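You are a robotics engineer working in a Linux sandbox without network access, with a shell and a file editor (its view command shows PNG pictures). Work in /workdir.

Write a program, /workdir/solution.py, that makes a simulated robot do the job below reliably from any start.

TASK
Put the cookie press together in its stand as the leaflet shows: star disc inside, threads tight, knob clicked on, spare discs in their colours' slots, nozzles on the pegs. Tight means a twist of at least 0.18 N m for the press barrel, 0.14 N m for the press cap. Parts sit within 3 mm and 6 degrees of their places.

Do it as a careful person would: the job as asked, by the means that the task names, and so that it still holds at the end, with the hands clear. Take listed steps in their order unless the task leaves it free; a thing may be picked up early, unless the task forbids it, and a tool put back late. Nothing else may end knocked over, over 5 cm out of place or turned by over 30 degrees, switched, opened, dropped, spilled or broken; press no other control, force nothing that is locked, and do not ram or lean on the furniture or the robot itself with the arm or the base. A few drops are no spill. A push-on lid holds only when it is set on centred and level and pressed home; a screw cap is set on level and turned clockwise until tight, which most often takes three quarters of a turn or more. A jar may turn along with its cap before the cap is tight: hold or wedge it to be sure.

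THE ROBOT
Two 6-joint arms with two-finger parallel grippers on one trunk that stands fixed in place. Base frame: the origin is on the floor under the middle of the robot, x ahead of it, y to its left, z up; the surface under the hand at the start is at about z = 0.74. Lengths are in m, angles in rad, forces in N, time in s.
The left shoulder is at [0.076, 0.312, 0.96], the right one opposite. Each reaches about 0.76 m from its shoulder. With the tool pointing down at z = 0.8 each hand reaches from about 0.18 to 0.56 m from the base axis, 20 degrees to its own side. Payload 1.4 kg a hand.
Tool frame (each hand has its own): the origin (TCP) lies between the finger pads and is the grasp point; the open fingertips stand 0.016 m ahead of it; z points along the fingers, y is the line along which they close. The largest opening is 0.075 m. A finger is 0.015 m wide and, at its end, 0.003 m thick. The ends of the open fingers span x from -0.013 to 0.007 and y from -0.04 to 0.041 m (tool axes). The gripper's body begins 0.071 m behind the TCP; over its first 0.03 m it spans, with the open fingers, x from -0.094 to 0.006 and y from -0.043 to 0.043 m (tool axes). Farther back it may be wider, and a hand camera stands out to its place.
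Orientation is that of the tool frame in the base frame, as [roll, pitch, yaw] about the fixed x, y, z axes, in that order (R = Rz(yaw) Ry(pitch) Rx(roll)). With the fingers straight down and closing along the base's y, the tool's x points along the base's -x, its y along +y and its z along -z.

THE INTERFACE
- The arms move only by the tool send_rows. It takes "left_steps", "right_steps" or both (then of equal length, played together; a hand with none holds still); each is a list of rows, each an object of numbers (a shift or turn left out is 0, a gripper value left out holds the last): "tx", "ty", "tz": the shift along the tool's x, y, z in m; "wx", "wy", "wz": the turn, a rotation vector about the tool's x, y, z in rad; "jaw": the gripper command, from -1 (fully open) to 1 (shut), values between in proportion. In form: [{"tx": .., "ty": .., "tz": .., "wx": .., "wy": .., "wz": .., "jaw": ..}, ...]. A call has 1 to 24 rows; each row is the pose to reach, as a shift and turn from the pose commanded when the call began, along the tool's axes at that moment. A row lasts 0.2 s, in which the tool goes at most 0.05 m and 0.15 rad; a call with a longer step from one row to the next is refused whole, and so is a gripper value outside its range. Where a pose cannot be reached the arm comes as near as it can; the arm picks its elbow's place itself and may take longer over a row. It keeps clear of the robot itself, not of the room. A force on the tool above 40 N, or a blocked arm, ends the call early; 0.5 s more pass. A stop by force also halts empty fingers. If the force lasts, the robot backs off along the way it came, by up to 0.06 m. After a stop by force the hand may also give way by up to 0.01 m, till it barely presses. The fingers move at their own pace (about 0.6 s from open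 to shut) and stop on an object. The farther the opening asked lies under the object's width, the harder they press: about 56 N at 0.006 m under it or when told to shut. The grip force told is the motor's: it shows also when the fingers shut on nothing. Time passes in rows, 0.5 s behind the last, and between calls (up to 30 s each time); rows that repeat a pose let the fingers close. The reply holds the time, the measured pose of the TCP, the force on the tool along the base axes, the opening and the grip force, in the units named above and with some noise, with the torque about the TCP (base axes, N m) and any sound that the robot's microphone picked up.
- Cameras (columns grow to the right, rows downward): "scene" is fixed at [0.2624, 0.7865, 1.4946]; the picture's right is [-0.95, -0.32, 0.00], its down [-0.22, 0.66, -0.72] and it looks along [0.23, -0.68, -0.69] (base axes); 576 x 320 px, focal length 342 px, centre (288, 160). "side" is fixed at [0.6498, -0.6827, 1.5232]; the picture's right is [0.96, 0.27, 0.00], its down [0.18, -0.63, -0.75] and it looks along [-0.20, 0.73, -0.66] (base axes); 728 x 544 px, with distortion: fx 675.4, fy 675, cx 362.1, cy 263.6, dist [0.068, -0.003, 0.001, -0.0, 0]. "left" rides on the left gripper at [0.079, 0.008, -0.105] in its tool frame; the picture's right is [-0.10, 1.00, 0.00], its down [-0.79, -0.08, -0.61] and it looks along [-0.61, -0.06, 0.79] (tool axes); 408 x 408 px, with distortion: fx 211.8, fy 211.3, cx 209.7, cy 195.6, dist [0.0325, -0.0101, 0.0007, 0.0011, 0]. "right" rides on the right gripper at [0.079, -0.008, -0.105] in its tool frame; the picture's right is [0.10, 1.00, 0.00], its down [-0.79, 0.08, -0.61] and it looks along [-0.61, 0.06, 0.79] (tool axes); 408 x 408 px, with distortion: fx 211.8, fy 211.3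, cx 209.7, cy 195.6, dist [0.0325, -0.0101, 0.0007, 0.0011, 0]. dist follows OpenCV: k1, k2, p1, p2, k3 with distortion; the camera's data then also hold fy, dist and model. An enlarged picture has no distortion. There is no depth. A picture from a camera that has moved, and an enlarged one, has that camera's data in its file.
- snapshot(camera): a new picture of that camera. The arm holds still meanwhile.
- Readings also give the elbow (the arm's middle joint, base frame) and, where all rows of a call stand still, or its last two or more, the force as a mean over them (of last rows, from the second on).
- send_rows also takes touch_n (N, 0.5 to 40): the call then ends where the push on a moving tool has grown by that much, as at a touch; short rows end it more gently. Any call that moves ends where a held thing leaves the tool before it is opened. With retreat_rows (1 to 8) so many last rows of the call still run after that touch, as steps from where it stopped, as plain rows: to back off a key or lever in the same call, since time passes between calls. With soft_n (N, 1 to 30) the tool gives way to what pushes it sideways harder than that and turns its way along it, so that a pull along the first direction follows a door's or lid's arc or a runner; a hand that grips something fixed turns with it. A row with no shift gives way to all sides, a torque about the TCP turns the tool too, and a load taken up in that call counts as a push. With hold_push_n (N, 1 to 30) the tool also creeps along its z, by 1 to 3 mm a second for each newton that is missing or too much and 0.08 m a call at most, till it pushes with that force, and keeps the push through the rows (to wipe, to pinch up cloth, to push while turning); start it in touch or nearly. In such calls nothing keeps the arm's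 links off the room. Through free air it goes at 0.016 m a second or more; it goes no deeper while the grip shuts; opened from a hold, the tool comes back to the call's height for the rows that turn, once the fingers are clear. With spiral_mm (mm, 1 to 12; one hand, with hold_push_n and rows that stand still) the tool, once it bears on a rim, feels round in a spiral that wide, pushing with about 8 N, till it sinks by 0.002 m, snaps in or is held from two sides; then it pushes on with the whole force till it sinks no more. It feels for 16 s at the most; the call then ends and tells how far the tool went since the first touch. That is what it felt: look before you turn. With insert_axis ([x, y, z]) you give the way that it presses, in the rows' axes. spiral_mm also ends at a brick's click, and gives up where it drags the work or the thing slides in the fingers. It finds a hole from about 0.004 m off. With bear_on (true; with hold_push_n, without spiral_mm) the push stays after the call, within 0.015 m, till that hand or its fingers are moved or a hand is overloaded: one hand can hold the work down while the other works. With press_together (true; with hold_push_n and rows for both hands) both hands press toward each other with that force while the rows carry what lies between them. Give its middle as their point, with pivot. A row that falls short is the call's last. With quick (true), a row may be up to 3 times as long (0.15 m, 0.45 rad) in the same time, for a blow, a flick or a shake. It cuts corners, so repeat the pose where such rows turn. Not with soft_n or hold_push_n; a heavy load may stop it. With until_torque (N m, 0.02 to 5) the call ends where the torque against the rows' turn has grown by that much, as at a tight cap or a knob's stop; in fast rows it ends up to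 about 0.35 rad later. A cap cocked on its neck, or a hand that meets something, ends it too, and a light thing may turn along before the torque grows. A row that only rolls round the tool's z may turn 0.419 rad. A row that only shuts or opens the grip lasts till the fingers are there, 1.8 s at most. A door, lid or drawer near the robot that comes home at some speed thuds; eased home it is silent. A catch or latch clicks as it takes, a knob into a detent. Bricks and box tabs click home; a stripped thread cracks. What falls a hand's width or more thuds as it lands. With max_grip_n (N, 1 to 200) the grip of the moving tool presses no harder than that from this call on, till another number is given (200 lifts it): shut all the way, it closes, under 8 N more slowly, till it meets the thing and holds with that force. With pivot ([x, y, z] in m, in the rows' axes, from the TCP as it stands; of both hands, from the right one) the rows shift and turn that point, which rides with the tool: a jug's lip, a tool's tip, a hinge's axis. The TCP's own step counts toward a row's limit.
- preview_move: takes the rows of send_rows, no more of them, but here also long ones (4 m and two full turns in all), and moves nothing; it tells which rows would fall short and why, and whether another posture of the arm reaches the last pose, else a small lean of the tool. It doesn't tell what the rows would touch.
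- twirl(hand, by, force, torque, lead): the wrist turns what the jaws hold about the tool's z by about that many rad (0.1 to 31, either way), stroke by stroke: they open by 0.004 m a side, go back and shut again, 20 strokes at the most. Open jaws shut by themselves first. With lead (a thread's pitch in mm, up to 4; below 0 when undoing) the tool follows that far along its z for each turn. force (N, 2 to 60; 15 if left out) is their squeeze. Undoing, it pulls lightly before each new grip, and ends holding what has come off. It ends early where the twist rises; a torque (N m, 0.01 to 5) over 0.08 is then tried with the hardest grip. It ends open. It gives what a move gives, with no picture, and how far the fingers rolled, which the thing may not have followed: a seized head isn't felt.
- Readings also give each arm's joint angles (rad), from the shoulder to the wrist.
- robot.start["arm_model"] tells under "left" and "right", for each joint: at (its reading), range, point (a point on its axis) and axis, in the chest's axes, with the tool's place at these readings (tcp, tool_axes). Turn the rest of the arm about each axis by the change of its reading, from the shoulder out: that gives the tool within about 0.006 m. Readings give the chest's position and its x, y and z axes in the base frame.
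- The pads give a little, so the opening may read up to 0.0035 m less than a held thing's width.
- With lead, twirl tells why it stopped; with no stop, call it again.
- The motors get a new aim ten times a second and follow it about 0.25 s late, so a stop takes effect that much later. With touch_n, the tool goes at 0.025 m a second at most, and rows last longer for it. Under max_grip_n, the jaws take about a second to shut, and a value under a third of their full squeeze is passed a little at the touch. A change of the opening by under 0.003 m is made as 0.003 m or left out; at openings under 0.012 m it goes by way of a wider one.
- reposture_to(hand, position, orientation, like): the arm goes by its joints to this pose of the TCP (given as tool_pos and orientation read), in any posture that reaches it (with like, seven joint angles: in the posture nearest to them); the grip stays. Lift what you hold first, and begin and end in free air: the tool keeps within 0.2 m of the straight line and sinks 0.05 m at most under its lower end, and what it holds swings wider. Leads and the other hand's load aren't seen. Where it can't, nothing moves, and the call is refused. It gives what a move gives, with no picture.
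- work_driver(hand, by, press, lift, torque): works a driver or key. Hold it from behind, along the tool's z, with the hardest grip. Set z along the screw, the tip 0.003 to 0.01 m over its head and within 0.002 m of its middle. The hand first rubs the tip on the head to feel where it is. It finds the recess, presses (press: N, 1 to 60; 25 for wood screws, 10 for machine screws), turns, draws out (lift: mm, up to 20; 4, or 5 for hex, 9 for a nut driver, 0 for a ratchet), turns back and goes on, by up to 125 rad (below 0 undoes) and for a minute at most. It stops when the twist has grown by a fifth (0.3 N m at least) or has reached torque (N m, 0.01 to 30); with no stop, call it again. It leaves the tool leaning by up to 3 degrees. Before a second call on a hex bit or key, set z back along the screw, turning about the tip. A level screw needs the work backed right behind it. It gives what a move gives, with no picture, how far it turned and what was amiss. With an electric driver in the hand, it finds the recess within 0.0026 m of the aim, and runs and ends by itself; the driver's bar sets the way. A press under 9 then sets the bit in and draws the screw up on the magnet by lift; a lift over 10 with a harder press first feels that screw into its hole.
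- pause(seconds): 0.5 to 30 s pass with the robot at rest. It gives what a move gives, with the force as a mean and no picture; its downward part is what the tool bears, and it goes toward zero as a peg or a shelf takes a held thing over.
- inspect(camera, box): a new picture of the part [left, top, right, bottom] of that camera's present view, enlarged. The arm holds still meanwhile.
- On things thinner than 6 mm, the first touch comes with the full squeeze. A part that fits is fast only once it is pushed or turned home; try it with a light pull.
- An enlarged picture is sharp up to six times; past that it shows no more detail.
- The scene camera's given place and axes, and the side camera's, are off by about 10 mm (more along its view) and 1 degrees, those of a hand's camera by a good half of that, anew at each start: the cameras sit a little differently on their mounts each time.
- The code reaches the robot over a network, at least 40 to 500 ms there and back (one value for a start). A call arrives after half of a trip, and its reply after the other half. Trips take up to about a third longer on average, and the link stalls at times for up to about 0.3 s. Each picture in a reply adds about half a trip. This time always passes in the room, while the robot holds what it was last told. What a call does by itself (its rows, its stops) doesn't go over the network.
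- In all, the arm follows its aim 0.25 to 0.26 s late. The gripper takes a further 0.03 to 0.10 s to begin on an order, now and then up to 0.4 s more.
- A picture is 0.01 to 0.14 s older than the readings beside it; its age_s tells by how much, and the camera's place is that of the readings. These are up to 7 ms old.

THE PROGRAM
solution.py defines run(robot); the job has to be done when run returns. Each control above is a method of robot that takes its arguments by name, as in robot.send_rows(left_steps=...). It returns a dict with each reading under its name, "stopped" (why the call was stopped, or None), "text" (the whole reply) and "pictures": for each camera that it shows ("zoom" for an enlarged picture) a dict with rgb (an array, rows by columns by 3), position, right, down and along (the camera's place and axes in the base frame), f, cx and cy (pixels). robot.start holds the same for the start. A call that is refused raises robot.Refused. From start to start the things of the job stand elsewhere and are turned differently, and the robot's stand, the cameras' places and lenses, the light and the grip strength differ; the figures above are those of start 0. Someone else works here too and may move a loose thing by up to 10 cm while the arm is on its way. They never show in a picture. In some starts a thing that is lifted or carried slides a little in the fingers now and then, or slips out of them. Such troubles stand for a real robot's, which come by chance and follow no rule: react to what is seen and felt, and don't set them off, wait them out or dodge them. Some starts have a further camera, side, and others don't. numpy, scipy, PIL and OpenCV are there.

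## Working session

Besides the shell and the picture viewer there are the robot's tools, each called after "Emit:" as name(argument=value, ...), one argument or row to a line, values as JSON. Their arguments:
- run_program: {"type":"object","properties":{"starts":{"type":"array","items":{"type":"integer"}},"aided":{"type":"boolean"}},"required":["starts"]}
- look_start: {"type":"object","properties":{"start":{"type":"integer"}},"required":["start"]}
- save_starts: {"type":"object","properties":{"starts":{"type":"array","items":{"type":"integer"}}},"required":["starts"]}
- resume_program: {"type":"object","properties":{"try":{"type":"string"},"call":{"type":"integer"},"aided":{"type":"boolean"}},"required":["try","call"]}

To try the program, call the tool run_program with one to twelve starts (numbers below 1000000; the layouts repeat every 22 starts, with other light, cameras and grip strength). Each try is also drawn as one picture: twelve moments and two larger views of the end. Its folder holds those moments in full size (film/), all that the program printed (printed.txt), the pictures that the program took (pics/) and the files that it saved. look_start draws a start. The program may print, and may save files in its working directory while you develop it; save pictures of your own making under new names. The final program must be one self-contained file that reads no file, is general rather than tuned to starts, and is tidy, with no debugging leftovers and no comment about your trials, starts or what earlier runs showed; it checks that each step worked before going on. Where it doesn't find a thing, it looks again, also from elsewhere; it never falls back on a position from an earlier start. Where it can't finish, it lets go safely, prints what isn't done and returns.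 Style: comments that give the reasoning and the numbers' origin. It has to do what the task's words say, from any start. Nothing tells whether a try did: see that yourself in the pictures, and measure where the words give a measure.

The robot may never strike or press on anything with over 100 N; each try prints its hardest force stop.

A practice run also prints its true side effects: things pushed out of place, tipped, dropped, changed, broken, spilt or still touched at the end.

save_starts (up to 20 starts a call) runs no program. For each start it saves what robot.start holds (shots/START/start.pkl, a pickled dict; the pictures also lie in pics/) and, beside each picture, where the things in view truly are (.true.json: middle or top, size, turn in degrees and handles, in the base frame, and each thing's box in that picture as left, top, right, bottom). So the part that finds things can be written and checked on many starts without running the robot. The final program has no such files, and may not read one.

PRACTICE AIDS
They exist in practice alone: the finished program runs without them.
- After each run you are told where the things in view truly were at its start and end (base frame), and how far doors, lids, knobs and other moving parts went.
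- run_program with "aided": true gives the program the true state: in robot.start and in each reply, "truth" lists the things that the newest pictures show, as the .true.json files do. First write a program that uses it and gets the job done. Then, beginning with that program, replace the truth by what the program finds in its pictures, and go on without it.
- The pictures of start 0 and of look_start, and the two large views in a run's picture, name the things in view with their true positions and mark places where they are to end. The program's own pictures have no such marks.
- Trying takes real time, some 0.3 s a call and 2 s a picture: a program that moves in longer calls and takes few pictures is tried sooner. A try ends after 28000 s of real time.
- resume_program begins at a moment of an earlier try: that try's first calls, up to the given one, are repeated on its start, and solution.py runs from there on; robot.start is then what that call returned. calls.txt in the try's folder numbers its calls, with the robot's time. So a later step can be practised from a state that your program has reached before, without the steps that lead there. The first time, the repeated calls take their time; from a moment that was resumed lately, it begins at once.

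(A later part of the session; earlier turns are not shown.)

```bash
cd /workdir && cat src/20_vision.py src/30_arm.py
```

```text
# --------------------------------------------------------------------------
# Matching shapes to pictures. The metal parts mirror the wood, so their
# colours say little; their edges, with their directions, say a lot.
# --------------------------------------------------------------------------

DIRECTIONS = 12  # edge directions told apart in the coarse search


class View:
    """An enlarged (so undistorted) picture, with the camera's pose."""

    def __init__(self, picture, pose, blockers=()):
        self.rgb = np.ascontiguousarray(picture["rgb"], np.uint8)
        self.focal = picture["f"]
        self.centre = np.array([picture["cx"], picture["cy"]]) - 0.5  # to array indices
        self.size = np.array(self.rgb.shape[1::-1])
        self.pose = pose
        self.blockers = list(blockers)  # the robot's links at that moment

    @property
    def eye(self):
        return self.pose[:3, 3]

    @cached_property
    def tones(self):
        """Log colours: a step in them is a contrast, whatever the light."""
        return np.log(cv2.GaussianBlur(self.rgb.astype(np.float32), (0, 0), 0.8) + 25)

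    @cached_property
    def slopes(self):
        """Gradient of the channel that changes most, and the grain's share of it."""
        tones = cv2.GaussianBlur(self.tones, (0, 0), 0.7)
        gx, gy = (cv2.Sobel(tones, -1, *order) / 8 for order in ((1, 0), (0, 1)))
        best = (gx ** 2 + gy ** 2).argmax(2)[..., None]
        gx, gy = (np.take_along_axis(g, best, 2)[..., 0] for g in (gx, gy))
        return gx, gy, max(float(np.median(np.hypot(gx, gy))), 0.003)

    @cached_property
    def edge_distances(self):
        """For each direction, the distance in half pixels to the next such edge."""
        gx, gy, grain = self.slopes
        scaled = [(g / grain * 100).clip(-30000, 30000).astype(np.int16) for g in (gx, gy)]
        edges = cv2.Canny(*scaled, 250, 450, L2gradient=True) > 0
        sector = np.arctan2(gx, -gy) / np.pi * DIRECTIONS
        maps = []
        for k in range(DIRECTIONS):
            off = np.abs((sector - k + DIRECTIONS / 2) % DIRECTIONS - DIRECTIONS / 2)
            maps.append(cv2.distanceTransform(np.uint8(~(edges & (off < 1.2))), cv2.DIST_L2, 3))
        return np.uint8(2 * np.minimum(maps, 127) + 0.5)

    def project(self, points):
        local = (points - self.eye) @ self.pose[:3, :3]
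        return local[..., :2] / np.maximum(local[..., 2:], 1e-3) * self.focal + self.centre

    def ray(self, pixels):
        flat = (np.asarray(pixels, float) - self.centre) / self.focal
        return rotate(self.pose, np.concatenate([flat, np.ones_like(flat[..., :1])], axis=-1))

    def drop(self, pixels, height):
        """Where the rays through pixels reach a height."""
        ray = self.ray(pixels)
        return self.eye + ray * (height - self.eye[2]) / np.minimum(ray[..., 2:], -1e-3)

    def frames(self, points, border=3):
        pixels = self.project(points)
        return ((pixels > border) & (pixels < self.size - 1 - border)).all(-1)

    def shows(self, points, things=()):
        shown = self.frames(points)
        for thing in (*things, *self.blockers):
            if shown.any():
                shown[shown] = ~thing.hides(self.eye, points[shown])
        return shown

    def scale(self, point):
        """Pixels per metre at a point."""
        return self.focal / max((point - self.eye) @ self.pose[:3, 2], 0.02)

    def sample(self, pixels):
        pixels = pixels.astype(np.float32)
        return cv2.remap(self.tones, pixels[..., 0], pixels[..., 1], cv2.INTER_LINEAR,
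                         borderMode=cv2.BORDER_REPLICATE)

    def colours(self, points):
        return np.exp(self.sample(self.project(points)[None])[0]) - 25

    def nearness(self, pixels, sectors, reach):
        """1 on an edge of the right direction, falling to 0 at `reach` pixels."""
        x = (pixels[..., 0] + 0.5).astype(np.int32).clip(0, self.size[0] - 1)
        y = (pixels[..., 1] + 0.5).astype(np.int32).clip(0, self.size[1] - 1)
        return (1 - (self.edge_distances[sectors, y, x] / np.float32(2 * reach)) ** 2).clip(0)


def stitch(tiles):
    """One view from overlapping ones of the same camera pose, their exposures evened out."""
    focal = tiles[0].focal
    centre = np.max([view.centre * focal / view.focal for view in tiles], axis=0) - 8
    extent = np.max([(view.size - view.centre) * focal / view.focal for view in tiles], axis=0) - 8
    size = (centre + extent).astype(int)
    total, weights = np.zeros((*size[::-1], 3), np.float32), np.full((*size[::-1], 1), 1e-9, np.float32)
    gains = []
    for view in tiles:
        warp = np.c_[np.eye(2), -view.centre] * focal / view.focal + np.c_[np.zeros((2, 2)), centre]
        rgb = cv2.warpAffine(np.float32(view.rgb), warp, size, borderMode=cv2.BORDER_REPLICATE)
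        weight = cv2.warpAffine(np.float32(np.outer(*map(np.bartlett, view.size[::-1]))), warp, size)[..., None]
        shared = ((weight > 1e-3) & (weights > 1e-3))[..., 0]
        gains.append(np.median((total[shared] / weights[shared] + 1) / (rgb[shared] + 1), 0) if gains else np.ones(3))
        total += rgb * weight * np.float32(gains[-1])
        weights += weight
    rgb = (total / weights / np.median(gains, axis=0)).clip(0, 255)
    picture = {"rgb": rgb, "f": focal, "cx": centre[0] + 0.5, "cy": centre[1] + 0.5}
    return View(picture, tiles[0].pose, tiles[0].blockers)


class Trace:
    """The visible edges of a thing in one view, and how they move with it."""

    def __init__(self, view, thing, others=()):
        points, along = thing.shape.outline(carry(inverse(thing.pose), view.eye))
        points, along = carry(thing.pose, points), rotate(thing.pose, along)
        shown = view.shows(points, [thing, *others])
        points, along = points[shown], along[shown]
        self.view, self.count, self.points = view, len(points), points
        self.share = shown.mean() if len(shown) else 0.0
        self.scale = view.scale(thing.middle)
        self.pixels = view.project(points)
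        self.along = unit(view.project(points + 1e-5 * along) - self.pixels)
        self.across = self.along[:, ::-1] * (1, -1)
        angles = np.arctan2(self.along[:, 1], self.along[:, 0])
        self.sectors = np.round(angles / np.pi * DIRECTIONS).astype(int) % DIRECTIONS
        moves = [*np.eye(3), *(np.cross(axis, points - thing.middle) for axis in np.eye(3))]
        self.rates = np.stack([(view.project(points + 1e-6 * move) - self.pixels) * 1e6 for move in moves], -1)

    def offsets(self, reach):
        """Pixels across each edge to the likeliest step in the picture, or NaN."""
        steps = np.arange(-np.ceil(reach) - 1.5, np.ceil(reach) + 1.6, 0.5)
        line = self.pixels[:, None] + self.across[:, None] * steps[:, None]
        before, on, after = (self.view.sample(line + k * self.along[:, None]) for k in (-1.5, 0, 1.5))
        tones = (before + on + after) / 3
        slope = np.linalg.norm(tones[:, 3:] - tones[:, :-3], axis=2) / 1.5
        sideways = np.linalg.norm((after - before)[:, 1:-2] + (after - before)[:, 2:-1], axis=2) / 6
        steps = steps[2:-3] + 0.25
        left, peak, right = slope[:, :-2], slope[:, 1:-1], slope[:, 2:]
        is_edge = (peak > left) & (peak >= right) & (peak > 3 * self.view.slopes[2])
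        is_edge &= sideways[:, 1:-1] < 0.6 * peak
        merit = is_edge * np.minimum(peak, 0.1) ** 0.5 * np.exp(-1.4 * (steps / reach) ** 2)
        rows, best = np.arange(self.count), merit.argmax(1)
        left, peak, right = left[rows, best], peak[rows, best], right[rows, best]
        found = steps[best] + 0.25 * (left - right) / np.minimum(left - 2 * peak + right, -1e-9)
        return np.where(merit[rows, best] > 0, found, np.nan)


@dataclass
class Match:
    thing: Thing
    score: float  # share of the visible edge points that lie on an edge
    count: int  # visible edge points
    information: np.ndarray  # inverse covariance of a step about the middle


def displaced(thing, step):
    """The thing shifted, and turned about its middle."""
    middle = shift(*thing.shape.middle)
    return thing.at(nudge(thing.pose @ middle, step) @ inverse(middle))


def traces_of(views, thing, others):
    return [trace for trace in (Trace(view, thing, others) for view in views) if trace.count >= 6]


def rough_step(traces, freedom, rounds):
    """Shrinking random search for the step that lays the edges on the picture's."""
    random = np.random.default_rng(0)
    rates = [(trace.rates @ freedom).astype(np.float32) for trace in traces]
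    sway = [np.sqrt((rate ** 2).sum((1, 2)).mean()) for rate in rates]  # pixels
    best, cover = np.zeros((1, freedom.shape[1])), np.eye(freedom.shape[1]) * 1.3
    for k in range(rounds):
        steps = best[random.integers(len(best), size=1200)] + random.normal(size=(1200, len(cover))) @ cover
        steps = np.vstack([best, steps]).astype(np.float32)
        merit = 0
        for trace, rate, pixels in zip(traces, rates, sway):
            moved = trace.pixels.astype(np.float32) + np.tensordot(steps, rate, (1, 2))
            merit = merit + trace.view.nearness(moved, trace.sectors, max(2.5, pixels * 0.6 ** (k + 1))).sum(1)
        merit = merit / sum(trace.count for trace in traces) - 0.004 * dot(steps, steps)
        best = steps[np.argsort(-merit)[:30]]
        cover = 0.6 * np.linalg.cholesky(np.cov(best.T) + 1e-4 * np.eye(len(cover))).T
    return best[:5].mean(0)


def match(views, thing, freedom, others=(), search=True):
    """Fit a thing's pose to pictures.

    `freedom` holds the standard deviations of the pose, or in its columns the
    steps, one standard deviation long, by which the thing may be off.
    """
    freedom = np.diag(freedom) if np.ndim(freedom) == 1 else freedom
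    step = np.zeros(freedom.shape[1])
    nothing = Match(thing, 0.0, 0, np.zeros((6, 6)))
    if search:
        traces = traces_of(views, thing, others)
        if not traces:
            return nothing
        step = rough_step(traces, freedom, 6).astype(float)
    for reach in (6, 4, 2.5, 2):
        traces = traces_of(views, displaced(thing, freedom @ step), others)
        if not traces:
            return nothing
        # The shapes are good to about 0.25 mm, edges are found to 0.6 pixels.
        blur = [np.hypot(0.6, 0.25 * MM * trace.scale) for trace in traces]
        offsets = np.concatenate([t.offsets(reach * max(1, b)) / b for t, b in zip(traces, blur)])
        rates = np.vstack([np.einsum("ni,nij->nj", t.across, t.rates) / b for t, b in zip(traces, blur)])
        found = np.isfinite(offsets)
        offsets, rates, start = offsets[found], rates[found], step
        lever = rates @ freedom
        for width in reach * np.array([0.8, 0.6, 0.45, 0.45, 0.45]):
            misfit = offsets - lever @ (step - start)
            # Neighbours along an edge err together, so four count as one.
            weight = 0.25 / (1 + (misfit / width) ** 2) ** 2
            normal = lever.T * weight @ lever + np.eye(len(step))
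            step = step + np.linalg.solve(normal, lever.T @ (weight * misfit) - step)
    score = np.exp(-0.25 * misfit ** 2).sum() / len(found)
    return Match(displaced(thing, freedom @ step), score, len(found), rates.T * weight @ rates)


# --------------------------------------------------------------------------
# The arms.
# --------------------------------------------------------------------------

JOINTS = [0, 1, 3, 4, 5, 6]  # the readings hold a dummy third joint
# Link lengths as in robot.start["arm_model"], with the arm stretched ahead.
SHOULDER, UPPER_ARM, FOREARM, WRIST = 0.02, 0.264, (0.245, 0.06), 0.0741
FLANGE = shift(0.1662, 0, -0.044) @ ry(np.pi / 2)
STIFFNESS = np.array([80.0, 80, 80, 10, 10, 10])  # N m/rad: force read per lag
# How far friction keeps each moving joint behind its aim: as a rule, and at most.
FRICTION = np.array([0.11, 0.62, 0.45, 0.27, 0.2, 0.2]) * DEG
MOST_FRICTION = np.array([0.45, 1.2, 1.1, 0.9, 0.7, 0.7]) * DEG
FLEX = 0.4 * MM  # m/N by which a pressing hand is read lower than it is
OPEN, EMPTY = 0.075, 0.5 * MM  # the widest opening, and less than a held disc reads
PADS, TIPS = 10 * MM * UP, 16 * MM * UP  # where the fingers touch a part, and end, in the tool's frame
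STANDOFF = shift(z=-40 * MM)  # a hand comes and goes along its fingers
# Postures that hold a camera 0.4 m over the table's near edge, looking ahead and down.
# At the outer one an arm is out of the other's way.
INNER_LOOKOUT, OUTER_LOOKOUT = np.radians([(34, 0, 84, 81, 102, 50), (-29, -5, 88, 80, 75, -36)])


def finger_shape(side):
    """A finger about its pad: a 12 mm tip that widens backward and thickens."""
    sections = [(16, -7, 0, 2.5), (-12, -34, 0, 7), (-40, -62, 1, 19), (-54, -96, 2, 27), (-78, -96, 2, 30)]
    rings = [[(x, side * y, z) for x in (6.5, back) for y in (inner, outer)]
             for z, back, inner, outer in sections]
    return Shape([Solid(a + b) for a, b in zip(rings, rings[1:])])


def finger_outline(width):
    """Both fingers' silhouette as the hand's own camera sees it."""
    corners = np.array([(6, 24, -50), (6, 6.5, -12), (6, 2, 16), (6, 0, 16), (-6, 0, 16), (-45, 1, -24)])
    rows = []
    for side in (-1, 1):
        line = (corners + (0, width / MM / 2, 0)) * (1, side, 1)
        for a, b, count in zip(line, line[1:], (10, 14, 4, 8, 16)):
            points = strew(a, b, np.linalg.norm(b - a) / count)
            rows.append(edge_rows(points, unit(b - a), np.eye(3)[0], np.eye(3)[0]))
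    return Shape([prism(rectangle(1, 1), 0, 1)], rows)


FINGERS = {side: finger_shape(side) for side in (-1, 1)}
PALM = Shape([prism(rectangle(102, 92, -45), -96, -68), turned([(31, -205), (31, -96)], x=-44),
              prism(rectangle(24, 36, -85), -115, -96),
              prism(rectangle(90, 26, 30), -127, -114),  # the camera's stalk
              Solid([(85 + x, y, -115 + z) for x, z in polygon(21, 8) for y in (-23, 23)])])
WRIST_MOTOR = Shape([turned([(34, 30), (34, 100)], x=74), prism(rectangle(80, 76, 5), -36, 75)])
FOREARM_TUBE = Shape([Solid([(x, y, z + dz) for x, z in ((-30, 0), (60, 60), (245, 60))
                             for y, dz in polygon(38, 8)])])
UPPER_TUBE = Shape([turned([(45, 0), (45, 300)])])


def hand_at(tool, width):
    return [*(Thing("finger", FINGERS[side], tool @ shift(y=side * width / 2)) for side in (-1, 1)),
            Thing("palm", PALM, tool)]


class Kinematics:
    """Where a hand truly is, given its joint readings.

    The readings are off by a shift and turn of the arm's foot, an offset in
    each joint and the links' sag; the camera sits a little off on its mount.
    `errors` holds all these; they are fitted to sightings of the stand.
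    """

    DOUBT = np.r_[spread(15, 15, 0.5, 0.5), np.array([1.5, 2, 2, 4, 4, 5]) * DEG,
                  np.full(4, 0.6 * DEG), spread(0.4, 0.4, 0.5, 0.5)]

    def __init__(self, model, chest):
        self.mount = np.eye(4)  # the camera in the tool's frame
        self.foot = shift(*model["point"][0][:2]) @ shift(*chest)
< truncated lines 296-323 >
... @ hand
        pitch = np.arctan2(-hand[..., 2, 0], hand[..., 0, 0])
        out, up = np.hypot(x, y) - SHOULDER - WRIST * np.cos(pitch), z + WRIST * np.sin(pitch)
        forearm = np.hypot(*FOREARM)
        cosine = (out ** 2 + up ** 2 - UPPER_ARM ** 2 - forearm ** 2) / (2 * UPPER_ARM * forearm)
        bend = np.arccos(np.where(np.abs(cosine) < 1, cosine, np.nan))
        shoulder = np.arctan2(out, up) - np.arctan2(forearm * np.sin(bend), UPPER_ARM + forearm * np.cos(bend))
        elbow = bend + np.arctan2(FOREARM[1], FOREARM[0])
        return np.stack([self.sense * slew, shoulder, elbow, pitch - shoulder - elbow + np.pi / 2,
                         np.pi / 2 - self.sense * np.arcsin(hand[..., 1, 0].clip(-1, 1)),
                         self.sense * np.arctan2(-hand[..., 1, 2], hand[..., 1, 1])], axis=-1)

    def joint_errors(self, q):
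        """Offsets, and sag in proportion to the weight's lever about each joint."""
        fore = q[..., 1] + q[..., 2] - np.pi / 2
        pitch = fore + q[..., 3]
        hand = np.cos(pitch) * (0.6 + 0.4 * np.sin(q[..., 4]))
        elbow = 0.78 * np.cos(fore - 0.24) + 0.22 * hand
        shoulder = np.sin(q[..., 1]) + 0.7 * elbow
        sideways = np.sin(pitch) * np.cos(q[..., 4])
        levers = np.stack([0 * hand, shoulder - 1, elbow - 0.8, hand - 0.4, sideways, 0 * hand], axis=-1)
        return self.errors[6:12] + levers * np.r_[0, self.errors[12:16], 0]

    def links(self, q):
        return [self.base @ frame for frame in self.chain(q + self.joint_errors(q))]

    def tool(self, q):
        return self.links(q)[-1]

    def camera(self, q):
        return self.tool(q) @ self.skew @ self.mount

    def solve(self, tool):
        """The readings at which the tool truly has a pose, or NaN."""
        true = q = self.unchain(inverse(self.base) @ tool)
        for _ in range(3):
            q = true - self.joint_errors(q)
        return q

    def slack(self, q):
        """Angle left to the nearest joint limit or to a stretched elbow."""
        room = np.minimum(q - self.limits[:, 0], self.limits[:, 1] - q).min(-1)
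        # The elbow is straight at 0.24 rad; the wrist locks at its fifth joint's ends.
        room = np.minimum(room, np.minimum(q[..., 2] - 0.5, 1.3 - np.abs(q[..., 4] - np.pi / 2)))
        return np.nan_to_num(room, nan=-1.0)

    def jacobian(self, q, point=(0, 0, 0), as_read=False):
        postures = q + np.vstack([np.zeros(6), 1e-5 * np.eye(6)])
        poses = (self.chain(postures)[-1] if as_read else self.tool(postures)) @ shift(*point)
        return step_between(poses[0], poses[1:]).T * 1e5


def leading(path):
    """The aims that take the joints along a path, against their friction."""
    return path[1:] + (np.diff(path, axis=0) / (0.07 * DEG)).clip(-1, 1) * FRICTION


def camera_pose(picture):
    pose = shift(*picture["position"])
    pose[:3, :3] = Rotation.from_matrix(np.c_[picture["right"], picture["down"], picture["along"]]).as_matrix()
    return pose


class Arm:
    """One arm: its readings, its moves and its camera."""

    def __init__(self, robot, side, readings):
        self.robot, self.side, self.readings = robot, side, readings
        self.picture = robot.start["pictures"][side]
        self.model = Kinematics(robot.start["arm_model"][side], readings["chest position"])
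        self.given_mount = inverse(self.model.chain(self.q)[-1]) @ camera_pose(self.picture)
        self.model.mount = self.given_mount
        self.aim = self.q  # the joint angles last commanded
        self.aim_known = False
        self.lag = np.zeros(6)  # where each joint stands within its friction's slack
        self.held = None  # a Thing, its pose in the tool's frame
        self.sounds = ""

    def reading(self, name):
        return np.array(self.readings[f"{self.side}_{name}"], float)

    def call(self, control, **arguments):
        reply = getattr(self.robot, control)(**arguments)
        self.readings.update(reply)
        self.sounds += reply["text"].partition("heard:")[2]
        return reply

    @property
    def q(self):
        """Joint angles; the tool's position is read more finely than they are."""
        coarse = self.reading("joint angles")[JOINTS]
        rates = self.model.jacobian(coarse, as_read=True)[:3]
        miss = self.reading("tool_pos") - self.model.chain(coarse)[-1][:3, 3]
        return coarse + rates.T @ np.linalg.solve(rates @ rates.T + 0.03 * np.eye(3), miss)

    @property
    def tool(self):
        return self.model.tool(self.q)

    @property
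    def width(self):
        return float(self.reading("gripper_width"))

    @property
    def load(self):
        """The held part, in the base frame."""
        return self.held.at(self.tool @ self.held.pose)

    def body(self, q=None, width=None):
        """The arm's links as things, the fingers first."""
        upper, fore, wrist, tool = self.model.links(self.q if q is None else q)
        return [*hand_at(tool, self.width if width is None else width), Thing("wrist", WRIST_MOTOR, wrist),
                Thing("forearm", FOREARM_TUBE, fore), Thing("upper arm", UPPER_TUBE, upper)]

    def clearance(self, postures, width, obstacles, held=None):
        """Room about the arm in each posture, beyond what its shapes may be off by."""
        upper, fore, wrist, tool = self.model.links(postures)
        groups = [(tool, FINGERS[side], shift(y=side * width / 2), 0) for side in (-1, 1)]
        groups += [(tool, PALM, np.eye(4), 3 * MM), (wrist, WRIST_MOTOR, np.eye(4), 8 * MM),
                   (fore, FOREARM_TUBE, np.eye(4), 8 * MM)]
        groups += [(tool, held.shape, held.pose, 0)] if held else []
        rooms = [room_about(shape, frames @ pose, obstacles) - allowance for frames, shape, pose, allowance in groups]
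        # The robot refuses to bring a hand within 70 mm of its upper arm's axis.
        palm = carry(inverse(upper) @ tool, PALM.corners)
        palm[..., 2] -= palm[..., 2].clip(0, UPPER_ARM)
        return np.min([*rooms, np.linalg.norm(palm, axis=2).min(1) - 70 * MM], axis=0)

    def send(self, aims, width=None, **options):
        """Command one set of joint angles per row. Returns the last reply."""
        if np.isnan(aims).any():
            raise Setback(f"the {self.side} arm is stretched out")
        for first in range(0, len(aims), 24):
            batch = np.array(aims[first:first + 24])
            poses = inverse(self.model.chain(self.aim)[-1]) @ self.model.chain(batch)[-1]
            rows = [dict(zip(("tx", "ty", "tz", "wx", "wy", "wz"), step))
                    for step in step_between(np.eye(4), poses).tolist()]
            if width is not None:
                for row in rows:
                    row["jaw"] = float(np.clip(1 - 2 * width / OPEN, -1, 1))
            reply = self.call("send_rows", **{f"{self.side}_steps": rows}, **options)
            for aim in batch:
                self.aim, self.lag = aim, (self.lag + aim - self.aim).clip(-FRICTION, FRICTION)
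            if "left the tool" in reply["text"]:
                self.held = None
            if reply["stopped"] or "out of reach" in reply["text"]:
                self.aim, self.aim_known = self.q, False
                raise Setback(f"the {self.side} arm was stopped: {reply['stopped'] or 'out of reach'}")
        return reply

    def relax(self):
        """Aim outright where the arm is, so that it does not spring when the fingers open."""
        aim = self.q
        pose = self.model.chain(aim)[-1]
        with suppress(self.robot.Refused):  # as it is next to the other hand
            self.call("reposture_to", hand=self.side, position=pose[:3, 3].tolist(),
                      orientation=Rotation.from_matrix(pose[:3, :3]).as_euler("xyz").tolist(),
                      like=np.insert(aim, 2, 0).tolist())
            self.aim, self.aim_known, self.lag = aim, True, np.zeros(6)

    def pin_aim(self):
        """Rows count from the commanded pose, which is not told after a stop."""
        if not self.aim_known:
            self.relax()

    def paced(self, corners, stride):
        """Rows along a joint path, none longer than `stride` (or 3 rad per metre of it)."""
        if np.isnan(corners).any():
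            return corners
        fine = np.vstack([corners[:1], *(np.linspace(a, b, 21)[1:] for a, b in zip(corners, corners[1:]))])
        tools = self.model.chain(fine)[-1]
        steps = step_between(tools[:-1], tools[1:])
        lengths = np.max([np.linalg.norm(steps[:, :3], axis=1), np.linalg.norm(steps[:, 3:], axis=1) / 3,
                          np.abs(np.diff(fine, axis=0)).max(1) / 4], axis=0)
        run = np.r_[0, np.cumsum(lengths + 1e-9)]
        # The soft arm swings after a sudden stop, so the last rows get shorter.
        strides = [min(stride, 4 * MM)]
        while sum(strides) < run[-1]:
            strides.insert(0, min(stride, 2.5 * strides[0]))
        marks = np.cumsum(strides) * run[-1] / sum(strides)
        return np.stack([np.interp(marks, run, joint) for joint in fine.T], axis=1)

    def follow(self, corners, stride, width=None):
        """Run along a joint path through free air."""
        self.pin_aim()
        self.send(self.paced(np.vstack([self.aim, leading(corners)]), stride), width)

    def joint_rates(self):
        """How the joints' aims change with a commanded shift."""
        return np.linalg.inv(self.model.jacobian(self.aim, as_read=True))[:, :3]

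    def send_shifts(self, shifts, **options):
        """Command shifts from the present aim, and no turn.

        Commands are resolved to about half a degree, so that any turn jolts
        the joints by millimetres; a plain shift is good to half a millimetre.
        """
        return self.send(self.model.unchain(shift(*np.transpose(shifts)) @ self.model.chain(self.aim)[-1]), **options)

    def glide(self, offset, point, stride=8 * MM, **options):
        """Move a point of the hand along a straight line."""
        self.pin_aim()
        rates, joint_rates = self.model.jacobian(self.q, point)[:3], self.joint_rates()
        count = int(1.5 * np.linalg.norm(offset) / stride) + 1
        line = np.outer(1 - (1 - np.arange(1, count + 1) / count) ** 1.5, offset)
        shifts = line.copy()
        for _ in range(60):  # grow the commands till they have taken up the friction's slack
            lag = self.lag + shifts @ joint_rates.T
            shifts += 0.5 * (line - (lag - lag.clip(-FRICTION, FRICTION)) @ rates.T)
        return self.send_shifts(line + 0.8 * (shifts - line), **options)  # better short than past

    def withdraw(self):
        """Draw the hand back along its fingers, as far as the arm reaches that way."""
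        ways = np.outer((1, 0.75, 0.5, 0.25), rotate(self.tool, STANDOFF[:3, 3]))
        self.glide(ways[np.argmax(self.model.slack(self.model.solve(shift(*ways.T) @ self.tool)) > -0.05)], PADS)

    def miss(self, goal, point):
        """The way from a point of the hand to where it is at a goal pose."""
        return carry(goal, point) - carry(self.tool, point)

    def held_back(self, point):
        """How far something other than the joints' friction keeps a point from its aim."""
        # Commands are rounded to millimetres, which are degrees to a nearly straight elbow.
        outward = unit(self.model.links(self.q)[2][:3, 3] - self.model.foot[:3, 3])
        leads = self.aim - self.q + np.outer([0, -0.5, 0.5, -1, 1], self.joint_rates() @ outward * MM)
        excess = leads - leads.clip(-MOST_FRICTION, MOST_FRICTION)
        return self.model.jacobian(self.q, point)[:3] @ excess[dot(excess, excess).argmin()]

    def creep(self, goal, point, way, stride=3 * MM, across=1.5 * MM):
        """Bring a point of the hand to a goal along a line, unless it meets something.

        The friction varies too much to be foreseen, so this goes in short
        steps, each of which mends the last. Returns the distance left.
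        """
        nearest, idle = np.inf, 0
        while idle < 6:
            miss, held_back = self.miss(goal, point), self.held_back(point)
            left = miss @ way
            aside = miss - left * way
            off = np.linalg.norm(aside)
            distance = np.hypot(max(left, 0), off)
            nearest, idle = (distance, 0) if distance < nearest - 0.6 * MM else (nearest, idle + 1)
            note("  creep", round(left / MM, 1), aside / MM, held_back / MM)
            if held_back @ way > (3 * MM if idle else 9 * MM) or left < 1 * MM and off < across:
                break
            ahead = min(max(left, 0), max(left / 2, 3 * MM), stride * np.clip(1.5 - off / stride, 0, 1))
            self.glide((ahead + held_back @ way) * way + 0.7 * unit(aside) * max(off - across / 4, 0) - held_back, point)
        return self.miss(goal, point) @ way

    def strain(self, q, push, point):
        """How far ahead to aim the joints, which are springs, to press a point down."""
        return self.model.jacobian(q, point)[2] * -push / STIFFNESS

    def grip(self, squeeze):
        self.send([self.aim], 0.0, max_grip_n=squeeze)
        self.send([self.aim] * 2)

    def release(self, opening):
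        self.send([self.aim], opening, max_grip_n=200)
        self.held = None

    def field(self):
        """What the camera would show now; for its geometry only."""
        return View(self.picture, self.model.camera(self.q))

    def look(self, points=None, margin=0.0, box=None, others=()):
        """An enlarged picture about some points, or of a box of pixels."""
        whole = self.field()
        if box is None:
            pixels = whole.project(points).clip(0, whole.size)
            half = np.ptp(pixels, axis=0).max() / 2 + margin * whole.scale(points.mean(0))
            half = np.clip(half, whole.size[0] / 10, whole.size[0] / 2.2)
            middle = ((pixels.min(0) + pixels.max(0)) / 2).clip(half, whole.size - half)
            box = np.r_[middle - half, middle + half].clip(0, whole.size[0])
        picture = self.robot.inspect(camera=self.side, box=[float(edge) for edge in box])["pictures"]["zoom"]
        # The picture has the finest reading of the hand's turn, but its place has an offset of its own.
        pose = camera_pose(picture) @ inverse(self.given_mount)
        pose[:3, 3] = self.reading("tool_pos")
        self.readings[f"{self.side}_joint angles"] = np.insert(self.model.unchain(pose), 2, 0)
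        return View(picture, self.model.camera(self.q), [*self.body()[:2], self.palm_front(), *others])

    def panorama(self, others):
        """The half of the picture that the fingers leave free, from eight enlarged tiles."""
        size = len(self.picture["rgb"])
        tile = 0.28 * size
        tiles = [self.look(box=(x, y, x + tile, y + tile), others=others)
                 for y in (0, 0.85 * tile) for x in np.linspace(0, 0.999 * size - tile, 4)]
        return stitch(tiles)

    def palm_front(self):
        return Thing("palm", Shape(PALM.solids[:2]), self.tool)
```

```bash
cd /workdir && sed -n 68,102p src/30_arm.py && cat src/35_kinds.py src/40_bench.py src/45_calibration.py
```

```text
    def __init__(self, model, chest):
        self.mount = np.eye(4)  # the camera in the tool's frame
        self.foot = shift(*model["point"][0][:2]) @ shift(*chest)
        self.sense = np.sign(model["axis"][0][2])  # the arms mirror each other
        self.limits = np.array(model["range"])[JOINTS]
        self.set_errors(np.zeros(len(self.DOUBT)))

    def set_errors(self, errors):
        self.errors = errors
        self.skew = nudge(np.eye(4), errors[16:])
        self.trim(np.eye(4))

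    def trim(self, correction):
        """Correct what the model leaves unexplained, for postures near the present one."""
        self.base = correction @ nudge(self.foot, self.errors[:6]) @ inverse(self.foot)

    def chain(self, q):
        """Frames of the upper arm, forearm, wrist and tool, as they are read."""
        q = np.moveaxis(q, -1, 0)
        upper = self.foot @ rz(self.sense * q[0]) @ shift(SHOULDER) @ ry(q[1])
        fore = upper @ shift(z=UPPER_ARM) @ ry(q[2] - np.pi / 2)
        wrist = fore @ shift(FOREARM[0], 0, FOREARM[1]) @ ry(q[3])
        tool = wrist @ shift(WRIST) @ rz(self.sense * (np.pi / 2 - q[4])) @ rx(self.sense * q[5]) @ FLANGE
        return upper, fore, wrist, tool

    def unchain(self, tool):
        """The readings, elbow up, at which the tool is read at a pose, or NaN."""
        hand = inverse(self.foot) @ tool @ inverse(FLANGE)
        x, y, z = np.moveaxis(hand[..., :3, 3], -1, 0)
        slew = np.arctan2(y, x)
        hand = rz(-slew) @ hand
        pitch = np.arctan2(-hand[..., 2, 0], hand[..., 0, 0])
        out, up = np.hypot(x, y) - SHOULDER - WRIST * np.cos(pitch), z + WRIST * np.sin(pitch)
        forearm = np.hypot(*FOREARM)
# --------------------------------------------------------------------------
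# What is known of each kind of part: how it may lie and how it may be held.
# --------------------------------------------------------------------------

PLAY = 11 * MM  # how much wider than a part the fingers open
HOVER = 5 * MM  # from this height, fingertips feel their way down to a surface


@dataclass(eq=False)
class Grip:
    tool: np.ndarray  # in the part's frame
    width: float
    cost: float = 0.0
    bears: bool = False  # the fingertips are set on what the part lies on

    @property
    def opening(self):
        return min(self.width + PLAY, OPEN)


def side_grips(width, height, depth, cost=0.0, leans=(-180, 180)):
    """Grips across the axis; the pads touch `depth` ahead of the TCP, the tips are at 16."""
    return [Grip(shift(z=height * MM) @ ry(np.pi - lean * DEG) @ shift(z=-depth * MM), width * MM, cost)
            for lean in np.arange(*leans, 7.5)]


def end_grip(length, depth, cost=0.0):
    """A grip along the axis, which lies `depth` ahead of the TCP."""
    return Grip(shift(z=length * MM / 2) @ rx(np.pi / 2) @ shift(z=-depth * MM), length * MM, cost)


def flat_grip(lean):
    """A grip on the rim of a disc that lies flat, with the fingertips' lowest corners.

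    The more the hand leans, the sooner something else of it touches down first.
    """
    tool = ry(np.pi - lean * DEG) @ shift(*-TIPS) @ shift(-6 * MM * np.sign(lean))
    return Grip(tool, 47 * MM, 1.5 + (lean / 35) ** 4, bears=True)


def upended(thing):
    return thing.at(thing.pose @ shift(*thing.shape.middle) @ rx(np.pi) @ shift(*-thing.shape.middle))


def tipped(thing):
    """The thing tipped up to eight sides, as if it had come to lie on some edge."""
    leaning = [displaced(thing, np.r_[0, 0, 0, turn, 0]) for turn in polygon(22 * DEG, 8)]
    return [other.at(shift(z=thing.bottom - other.bottom) @ other.pose) for other in leaning]


def resting(shape, tilt):
    """The pose of a tilted shape that lies on z = 0 with its middle over the origin."""
    pose = ry(tilt * DEG) @ rz(np.pi / 2) @ shift(*-shape.middle)
    return shift(z=-carry(pose, shape.corners)[:, 2].min()) @ pose


@dataclass(eq=False)
class Kind:
    shape: Shape
    colours: tuple
    rests: tuple  # tilts at which it comes to rest: the usual ones, then the others
    steady: tuple  # tilts at which it may be set down on the table
    squeeze: float  # N
    grips: list
    sides: int = 36
    reversible: bool = False

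    @cached_property
    def turns(self):
        """The turns that leave the part as it is."""
        spins = Thing("spins", self.shape, rz(np.arange(self.sides) * 2 * np.pi / self.sides))
        return np.vstack([spins.pose, upended(spins).pose]) if self.reversible else spins.pose

    def offset(self, part, goal):
        """The shortest step, about its middle, that lays a part on a goal."""
        goals = goal.pose @ self.turns
        turns = swing(part.axis, goals[:, :3, 2]) if self.sides > 6 else step_between(part.pose, goals)[:, 3:]
        return np.r_[goal.middle - part.middle, turns[dot(turns, turns).argmin()]]


def disc_kind(colour):
    grips = [end_grip(2, 23), *side_grips(47, 1, 11.5, 0.1, (-90, 90)), *map(flat_grip, np.arange(-35, 36, 7))]
    return Kind(DISC, (colour,), ((0,), (25, 90)), (), 20, grips, reversible=True)


def nozzle_kind():
    """Its cylinder is just long enough for two hands: one from the tip's side, one from the base's."""
    grips = [grip for depth, cost in ((11, 0), (13.5, 0.4))
             for grip in side_grips(25, 13, depth, cost, (-60, 60)) + side_grips(25, 4.5, depth + 0.5, cost, (60, 300))]
    return Kind(NOZZLE, STEEL, ((0,), (106,)), (0, 106), 25, [*grips, end_grip(42, 12, 1.5)])


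STEEL = ("wood", "grey", "black")  # whatever it mirrors
NOZZLES = ["first nozzle", "second nozzle", "third nozzle"]
# The big ones come first, since they hide the others. The push fits need a hard squeeze.
KINDS = {
    "barrel": Kind(BARREL, STEEL, ((90,), (0, 76)), (0, 180, 90), 30,
                   side_grips(48, 62, 3) + side_grips(48, 42, 6, 0.1) + side_grips(48, 42, 11.5, 0.6)),
    "plunger": Kind(PLUNGER, STEEL, ((0,), (99,)), (0, 99), 50, side_grips(9, 100, 7) + side_grips(9, 55, 10)
                    + side_grips(9, 78, 11, 0.5) + side_grips(9, 30, 10, 0.5)),
    "ring": Kind(RING, STEEL, ((0, 180), (90,)), (0,), 25,
                 side_grips(58, 19, 10, 0, (-90, 90)) + side_grips(58, 7, 10, 0, (90, 270)), sides=6),
    "cap": Kind(CAP, STEEL, ((0, 180), (18, 90, 162)), (0,), 25,
                side_grips(58, 12, 9, 0, (-90, 90)) + side_grips(58, 5, 9, 0, (90, 270))),
    "red disc": disc_kind("red"), "green disc": disc_kind("green"), "blue disc": disc_kind("blue"),
    "star disc": disc_kind("yellow"),
    "knob": Kind(KNOB, ("black",), ((0, 180), (58, 90)), (0,), 45, side_grips(38, 18, 5) + side_grips(38, 16, 11, 0.3)),
    **dict.fromkeys(NOZZLES, nozzle_kind()),
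}


# --------------------------------------------------------------------------
# The bench: what stands where, and how the arms get about in it.
# --------------------------------------------------------------------------

# The robot's plinth and mast, and bounds beyond which the room may have walls.
SURROUNDINGS = Thing("surroundings", Shape([
    prism(rectangle(350, 900, -25), 0, 170), turned([(60, 170), (60, 900)]), prism(rectangle(500, 2000, 1150), 0, 900),
    *(prism(rectangle(2000, 500, 0, y), 0, 900) for y in (-1050, 1050))]), shift(z=TABLE))
# Until the parts are found, the hands keep above the tallest (the plunger on its board).
UNEXPLORED = Thing("unexplored", Shape([prism(rectangle(700, 1600, 650), 0, 140),
                                        prism(rectangle(300, 1600, 830), 0, 400)]), shift(z=TABLE))
TRANSIT_MARGIN = 18 * MM  # a moving hand trails its aim by about a centimetre


def joint_distance(a, b):
    """About how far the hand travels, in metres."""
    return np.linalg.norm((a - b) * (0.5, 0.5, 0.4, 0.25, 0.17, 0.1), axis=-1)


def cheapest_path(costs, true_cost, patience):
    """Cheapest way from node 0 to node 1 and its cost; the guessed costs are checked only as needed."""
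    checked = set()
    for _ in range(patience):
        totals, before = dijkstra(costs, indices=0, return_predecessors=True)
        if np.isinf(totals[1]):
            break
        path = [1]
        while path[0] != 0:
            path.insert(0, before[path[0]])
        for edge in sorted(set(zip(path, path[1:])) - checked, key=min):
            guess, costs[edge] = costs[edge], true_cost(*edge)
            checked.add(edge)
            if costs[edge] > guess + 0.02:
                break
        else:
            return path, totals[1]
    return [], np.inf


class Bench:
    def __init__(self, robot):
        readings = dict(robot.start)
        self.arms = [Arm(robot, side, readings) for side in ("left", "right")]
        self.things, self.explored = {}, False
        self.random = np.random.default_rng(0)

    def other(self, arm):
        return self.arms[arm is self.arms[0]]

    def around(self, *names):
        """All things but the named ones."""
        return [thing for name, thing in self.things.items() if name not in names]

    def beside(self, name):
        """All that may hide the named thing, held parts too."""
        return [*self.around(name), *(load for load in self.loads() if load.name != name)]

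    def holder(self):
        return next((arm for arm in self.arms if arm.held), None)

    def loads(self):
        return [arm.load for arm in self.arms if arm.held]

    def obstacles(self, arm):
        other = self.other(arm)
        return [*self.around(), SURROUNDINGS, *other.body(), *([other.load] if other.held else []),
                *([] if self.explored else [UNEXPLORED])]

    def route(self, arm, goal, width):
        """Corners of a free joint path, or None. The detours raise the hand or draw it back."""
        ends = np.array([arm.q, goal])
        obstacles = self.obstacles(arm)
        room = arm.clearance(ends, width, obstacles, arm.held)

        def true_cost(i, j):
            line = np.linspace(nodes[i], nodes[j], int(lengths[i, j] / 0.012) + 3)
            # Near its ends, a path need not have more room than they have.
            wanted = (room - 1 * MM + 0.15 * joint_distance(line[:, None], ends)).min(1).clip(None, TRANSIT_MARGIN)
            lack = np.zeros(len(line))
            for k in (1, 2, 0):
                lack[k::3] = (wanted[k::3] - arm.clearance(line[k::3], width, obstacles, arm.held)).clip(0)
                if (lack > 1 * MM + wanted.clip(0) / 2).any():
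                    return np.inf
            return lengths[i, j] + 4 * MM * (lack.max() / MM) ** 2

        escapes = np.vstack([*(ends - lift * np.eye(6)[1] for lift in (0.1, 0.22, 0.4)),
                             arm.model.solve(arm.model.tool(ends) @ shift(z=-0.08))])
        for extra in (0, 12, 30, 100):
            scattered = self.random.choice(escapes, extra) + self.random.normal(0, 0.25, (extra, 6))
            nodes = np.vstack([escapes, scattered, OUTER_LOOKOUT])
            nodes = nodes[arm.model.slack(nodes) > 0]
            nodes = np.vstack([ends, nodes[arm.clearance(nodes, width, obstacles, arm.held) > 5 * MM]])
            lengths = joint_distance(nodes[:, None], nodes) + 0.02
            path, _ = cheapest_path(lengths.copy(), true_cost, 40 + 3 * extra)
            if path:
                return nodes[path]
        return None

    def go(self, arm, goal, width=None):
        """Move an arm through free air, opening or narrowing its fingers on the way."""
        if arm.model.slack(goal) < -0.05:
            raise Setback(f"the {arm.side} arm does not reach")
        if joint_distance(arm.q, goal) > 3 * MM or width is not None:
            self.go_to_any(arm, [goal], width)

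    def go_to_any(self, arm, goals, width):
        for goal in goals:
            corners = self.route(arm, goal, max(arm.width, width or 0))
            if corners is not None:
                return arm.follow(corners, 0.02 if arm.held else 0.045, width)
        raise Setback(f"no free way for the {arm.side} arm")

    def park(self, arm):
        if joint_distance(arm.q, OUTER_LOOKOUT) > 0.03:
            self.go(arm, OUTER_LOOKOUT)

    def park_both(self):
        with suppress(Setback):  # the right arm may have to make way first
            self.park(self.arms[0])
        self.park(self.arms[1])
        self.park(self.arms[0])

    def panorama(self, arm, posture=None):
        if posture is not None:
            self.park(self.other(arm))
            self.go(arm, posture, None if arm.held else 0.0)  # shut fingers hide less
        arm.model.trim(np.eye(4))
        return arm.panorama([*self.other(arm).body(), *self.loads()])

    def viewpoints(self, arm, point, near, far, count=3000):
        """Postures in which a point lies in the half of the picture that the fingers leave free."""
        uniform = self.random.uniform
        cameras = (shift(*point) @ rz(uniform(-np.pi, np.pi, count)) @ ry(uniform(5, 65, count) * DEG)
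                   @ shift(z=uniform(near, far, count)) @ rx(np.pi) @ rz(uniform(-np.pi, np.pi, count))
                   @ rx(-uniform(18, 26, count) * DEG) @ ry(uniform(-12, 12, count) * DEG))
        postures = arm.model.solve(cameras @ inverse(arm.model.mount))
        postures = postures[arm.model.slack(postures) > 0.08]
        return postures[arm.clearance(postures, OPEN, self.obstacles(arm), arm.held) > TRANSIT_MARGIN]

    def vantages(self, arm, thing, far, taste, keep_off=()):
        """The best viewpoints of a thing and their merits; `taste` rates the directions toward the camera."""
        point = thing.middle - 0.025 * UP  # so that what it stands on shows too
        choice = self.viewpoints(arm, point, 0.22, far, 8000)
        choice = choice[arm.clearance(choice, OPEN, keep_off) > TRANSIT_MARGIN]
        sights = arm.model.camera(choice)[:, :3, 3] - point
        merits = taste(unit(sights)) - np.linalg.norm(sights, axis=1) - 0.3 * joint_distance(choice, arm.q)
        blockers = [*self.other(arm).body(), *self.around(thing.name)]
        shortlist = np.argsort(-merits)[:120:3]
        for i in shortlist:
            merits[i] -= 2 * np.any([other.hides(point + sights[i], thing.corners) for other in blockers], axis=0).mean()
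        best = shortlist[np.argsort(-merits[shortlist])[:4]]
        return choice[best], merits[best]

    def face(self, thing, taste):
        """Bring the empty hand that can do so best to look at a thing. Returns its arm."""
        options = {arm: self.vantages(arm, thing, 0.45, taste) for arm in self.arms if not arm.held}
        arm = max(options, key=lambda arm: options[arm][1].max(initial=-np.inf))
        self.go_to_any(arm, options[arm][0], 0.0)
        return arm


# --------------------------------------------------------------------------
# Calibration. The readings are off by degrees and the fits are good to half
# a millimetre, so each arm is measured against the stand before it works.
# --------------------------------------------------------------------------

class Calibration:
    def __init__(self, bench):
        self.bench = bench
        self.sightings = {arm: [] for arm in bench.arms}

    def find_mount(self, arm):
        """Place the camera by the look of its own fingers."""
        fingers = Thing("fingers", finger_outline(arm.width), arm.tool)
        view = arm.look(carry(arm.tool, fingers.shape.edges[:, :3]), 8 * MM)
        view.blockers = []
        found = match([view], fingers, spread(5, 5, 0.5, 0.5))
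        note("mount", arm.side, found.score, step_between(np.eye(4), inverse(arm.tool) @ found.thing.pose) / spread(1, 1, 1, 1))
        if found.score > 0.55:
            arm.model.mount = inverse(arm.model.skew) @ inverse(found.thing.pose) @ view.pose

    def add(self, arm, view, found):
        """Keep the stand's pose as the camera saw it, and how sure that is."""
        seen = inverse(view.pose) @ found.thing.pose @ shift(*STAND.middle)
        axes = np.kron(np.eye(2), view.pose[:3, :3])
        doubt = np.linalg.inv(axes.T @ found.information @ axes + np.diag(spread(20, 20, 5, 5) ** -2))
        # The model leaves about 0.4 mm and 0.1 degrees at the camera unexplained.
        lever = about(-seen[:3, 3])
        doubt += lever * spread(0.4, 0.4, 0.1, 0.1) ** 2 @ lever.T
        self.sightings[arm].append((arm.q, seen, np.linalg.inv(np.linalg.cholesky(doubt))))

    def misfits(self, arm):
        if not self.sightings[arm]:
            return np.zeros((0, 6))
        q, seen, weight = map(np.array, zip(*self.sightings[arm]))
        expected = inverse(arm.model.camera(q)) @ self.bench.things["stand"].pose @ shift(*STAND.middle)
        return np.einsum("nij,nj->ni", weight, step_between(seen, expected))

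    def fit(self):
        """Both arms' errors and the stand's place on the table, from all sightings."""
        arms, stand = self.bench.arms, self.bench.things["stand"]

        def residuals(guess):
            stand.pose = shift(*guess[:2] * 0.01, TABLE) @ rz(guess[2] * DEG)
            for arm, errors in zip(arms, guess[3:].reshape(2, -1)):
                arm.model.set_errors(errors * Kinematics.DOUBT)
            misfits = np.vstack([self.misfits(arm) for arm in arms])
            # A sighting that is far off was a false match, and counts less.
            return np.r_[guess[3:], (misfits / (1 + dot(misfits, misfits)[:, None] / 25) ** 0.35).ravel()]

        guess = np.r_[stand.pose[:2, 3] / 0.01, heading(stand.pose) / DEG,
                      np.ravel([arm.model.errors / Kinematics.DOUBT for arm in arms])]
        residuals(least_squares(residuals, guess, method="lm", xtol=1e-4, ftol=1e-4).x)

    def sight(self, arm):
        """Look at the stand from where the arm is."""
        stand = self.bench.things["stand"]
        doubt = max(1.0, 5 * 0.6 ** len(self.sightings[arm]))
        view = arm.look(stand.corners, 12 * MM * doubt, others=self.bench.other(arm).body())
        found = match([view], stand, about(view.eye - stand.middle) * spread(3, 3, 0.9, 0.9) * doubt)
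        found = match([view], found.thing, spread(3, 3, 2, 1))
        note("sight", arm.side, found.score, found.count, step_between(stand.pose, found.thing.pose) / spread(1, 1, 1, 1))
        if found.score > 0.45 and found.count > 150:
            self.add(arm, view, found)
            self.fit()

    def measure(self, arm):
        """Sight the stand from postures that differ as much as possible."""
        choice = self.bench.viewpoints(arm, self.bench.things["stand"].middle, 0.24, 0.45)
        tour = [arm.q]
        for _ in range(9):
            tour.append(choice[np.linalg.norm(choice[:, None] - tour, axis=2).min(1).argmax()])
        tour[0] = OUTER_LOOKOUT
        while tour:
            self.bench.go(arm, tour.pop(joint_distance(np.array(tour), arm.q).argmin()))
            self.sight(arm)
        note("misfits", np.linalg.norm(self.misfits(arm), axis=1), arm.model.errors / np.r_[spread(1, 1, 1, 1), np.full(10, DEG), spread(1, 1, 1, 1)])

    def first_sight(self, arm):
        """Search a panorama for the stand, whose tilt and distance may seem well off."""
        for posture in (INNER_LOOKOUT, INNER_LOOKOUT + 25 * DEG * np.eye(6)[0], OUTER_LOOKOUT):
            view = self.bench.panorama(arm, posture)
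            for guess in scan([view], "stand", STAND, (0,), 1)[:30]:
                freedom = np.c_[np.diag(spread(6, 6, 3, 4)), np.r_[0.05 * (view.eye - guess.middle), 0, 0, 0]]
                found = match([view], match([view], guess, freedom).thing, spread(3, 3, 2, 1))
                if found.score > SURE and found.count > 200:
                    note("first sight", found.score, found.count, found.thing.middle * 1000, heading(found.thing.pose) / DEG)
                    self.bench.things.setdefault("stand", found.thing)
                    self.add(arm, view, found)
                    return self.fit()
        raise Setback("the stand is not to be seen")

    def run(self):
        """Measure each arm that has not yet had sightings enough."""
        arms = [arm for arm in self.bench.arms if len(self.sightings[arm]) < 8]
        for arm in arms:
            if not self.sightings[arm] and arm.width > OPEN / 2:
                self.find_mount(arm)
            self.bench.park(arm)
        for arm in arms:
            self.first_sight(arm)
            self.measure(arm)
```

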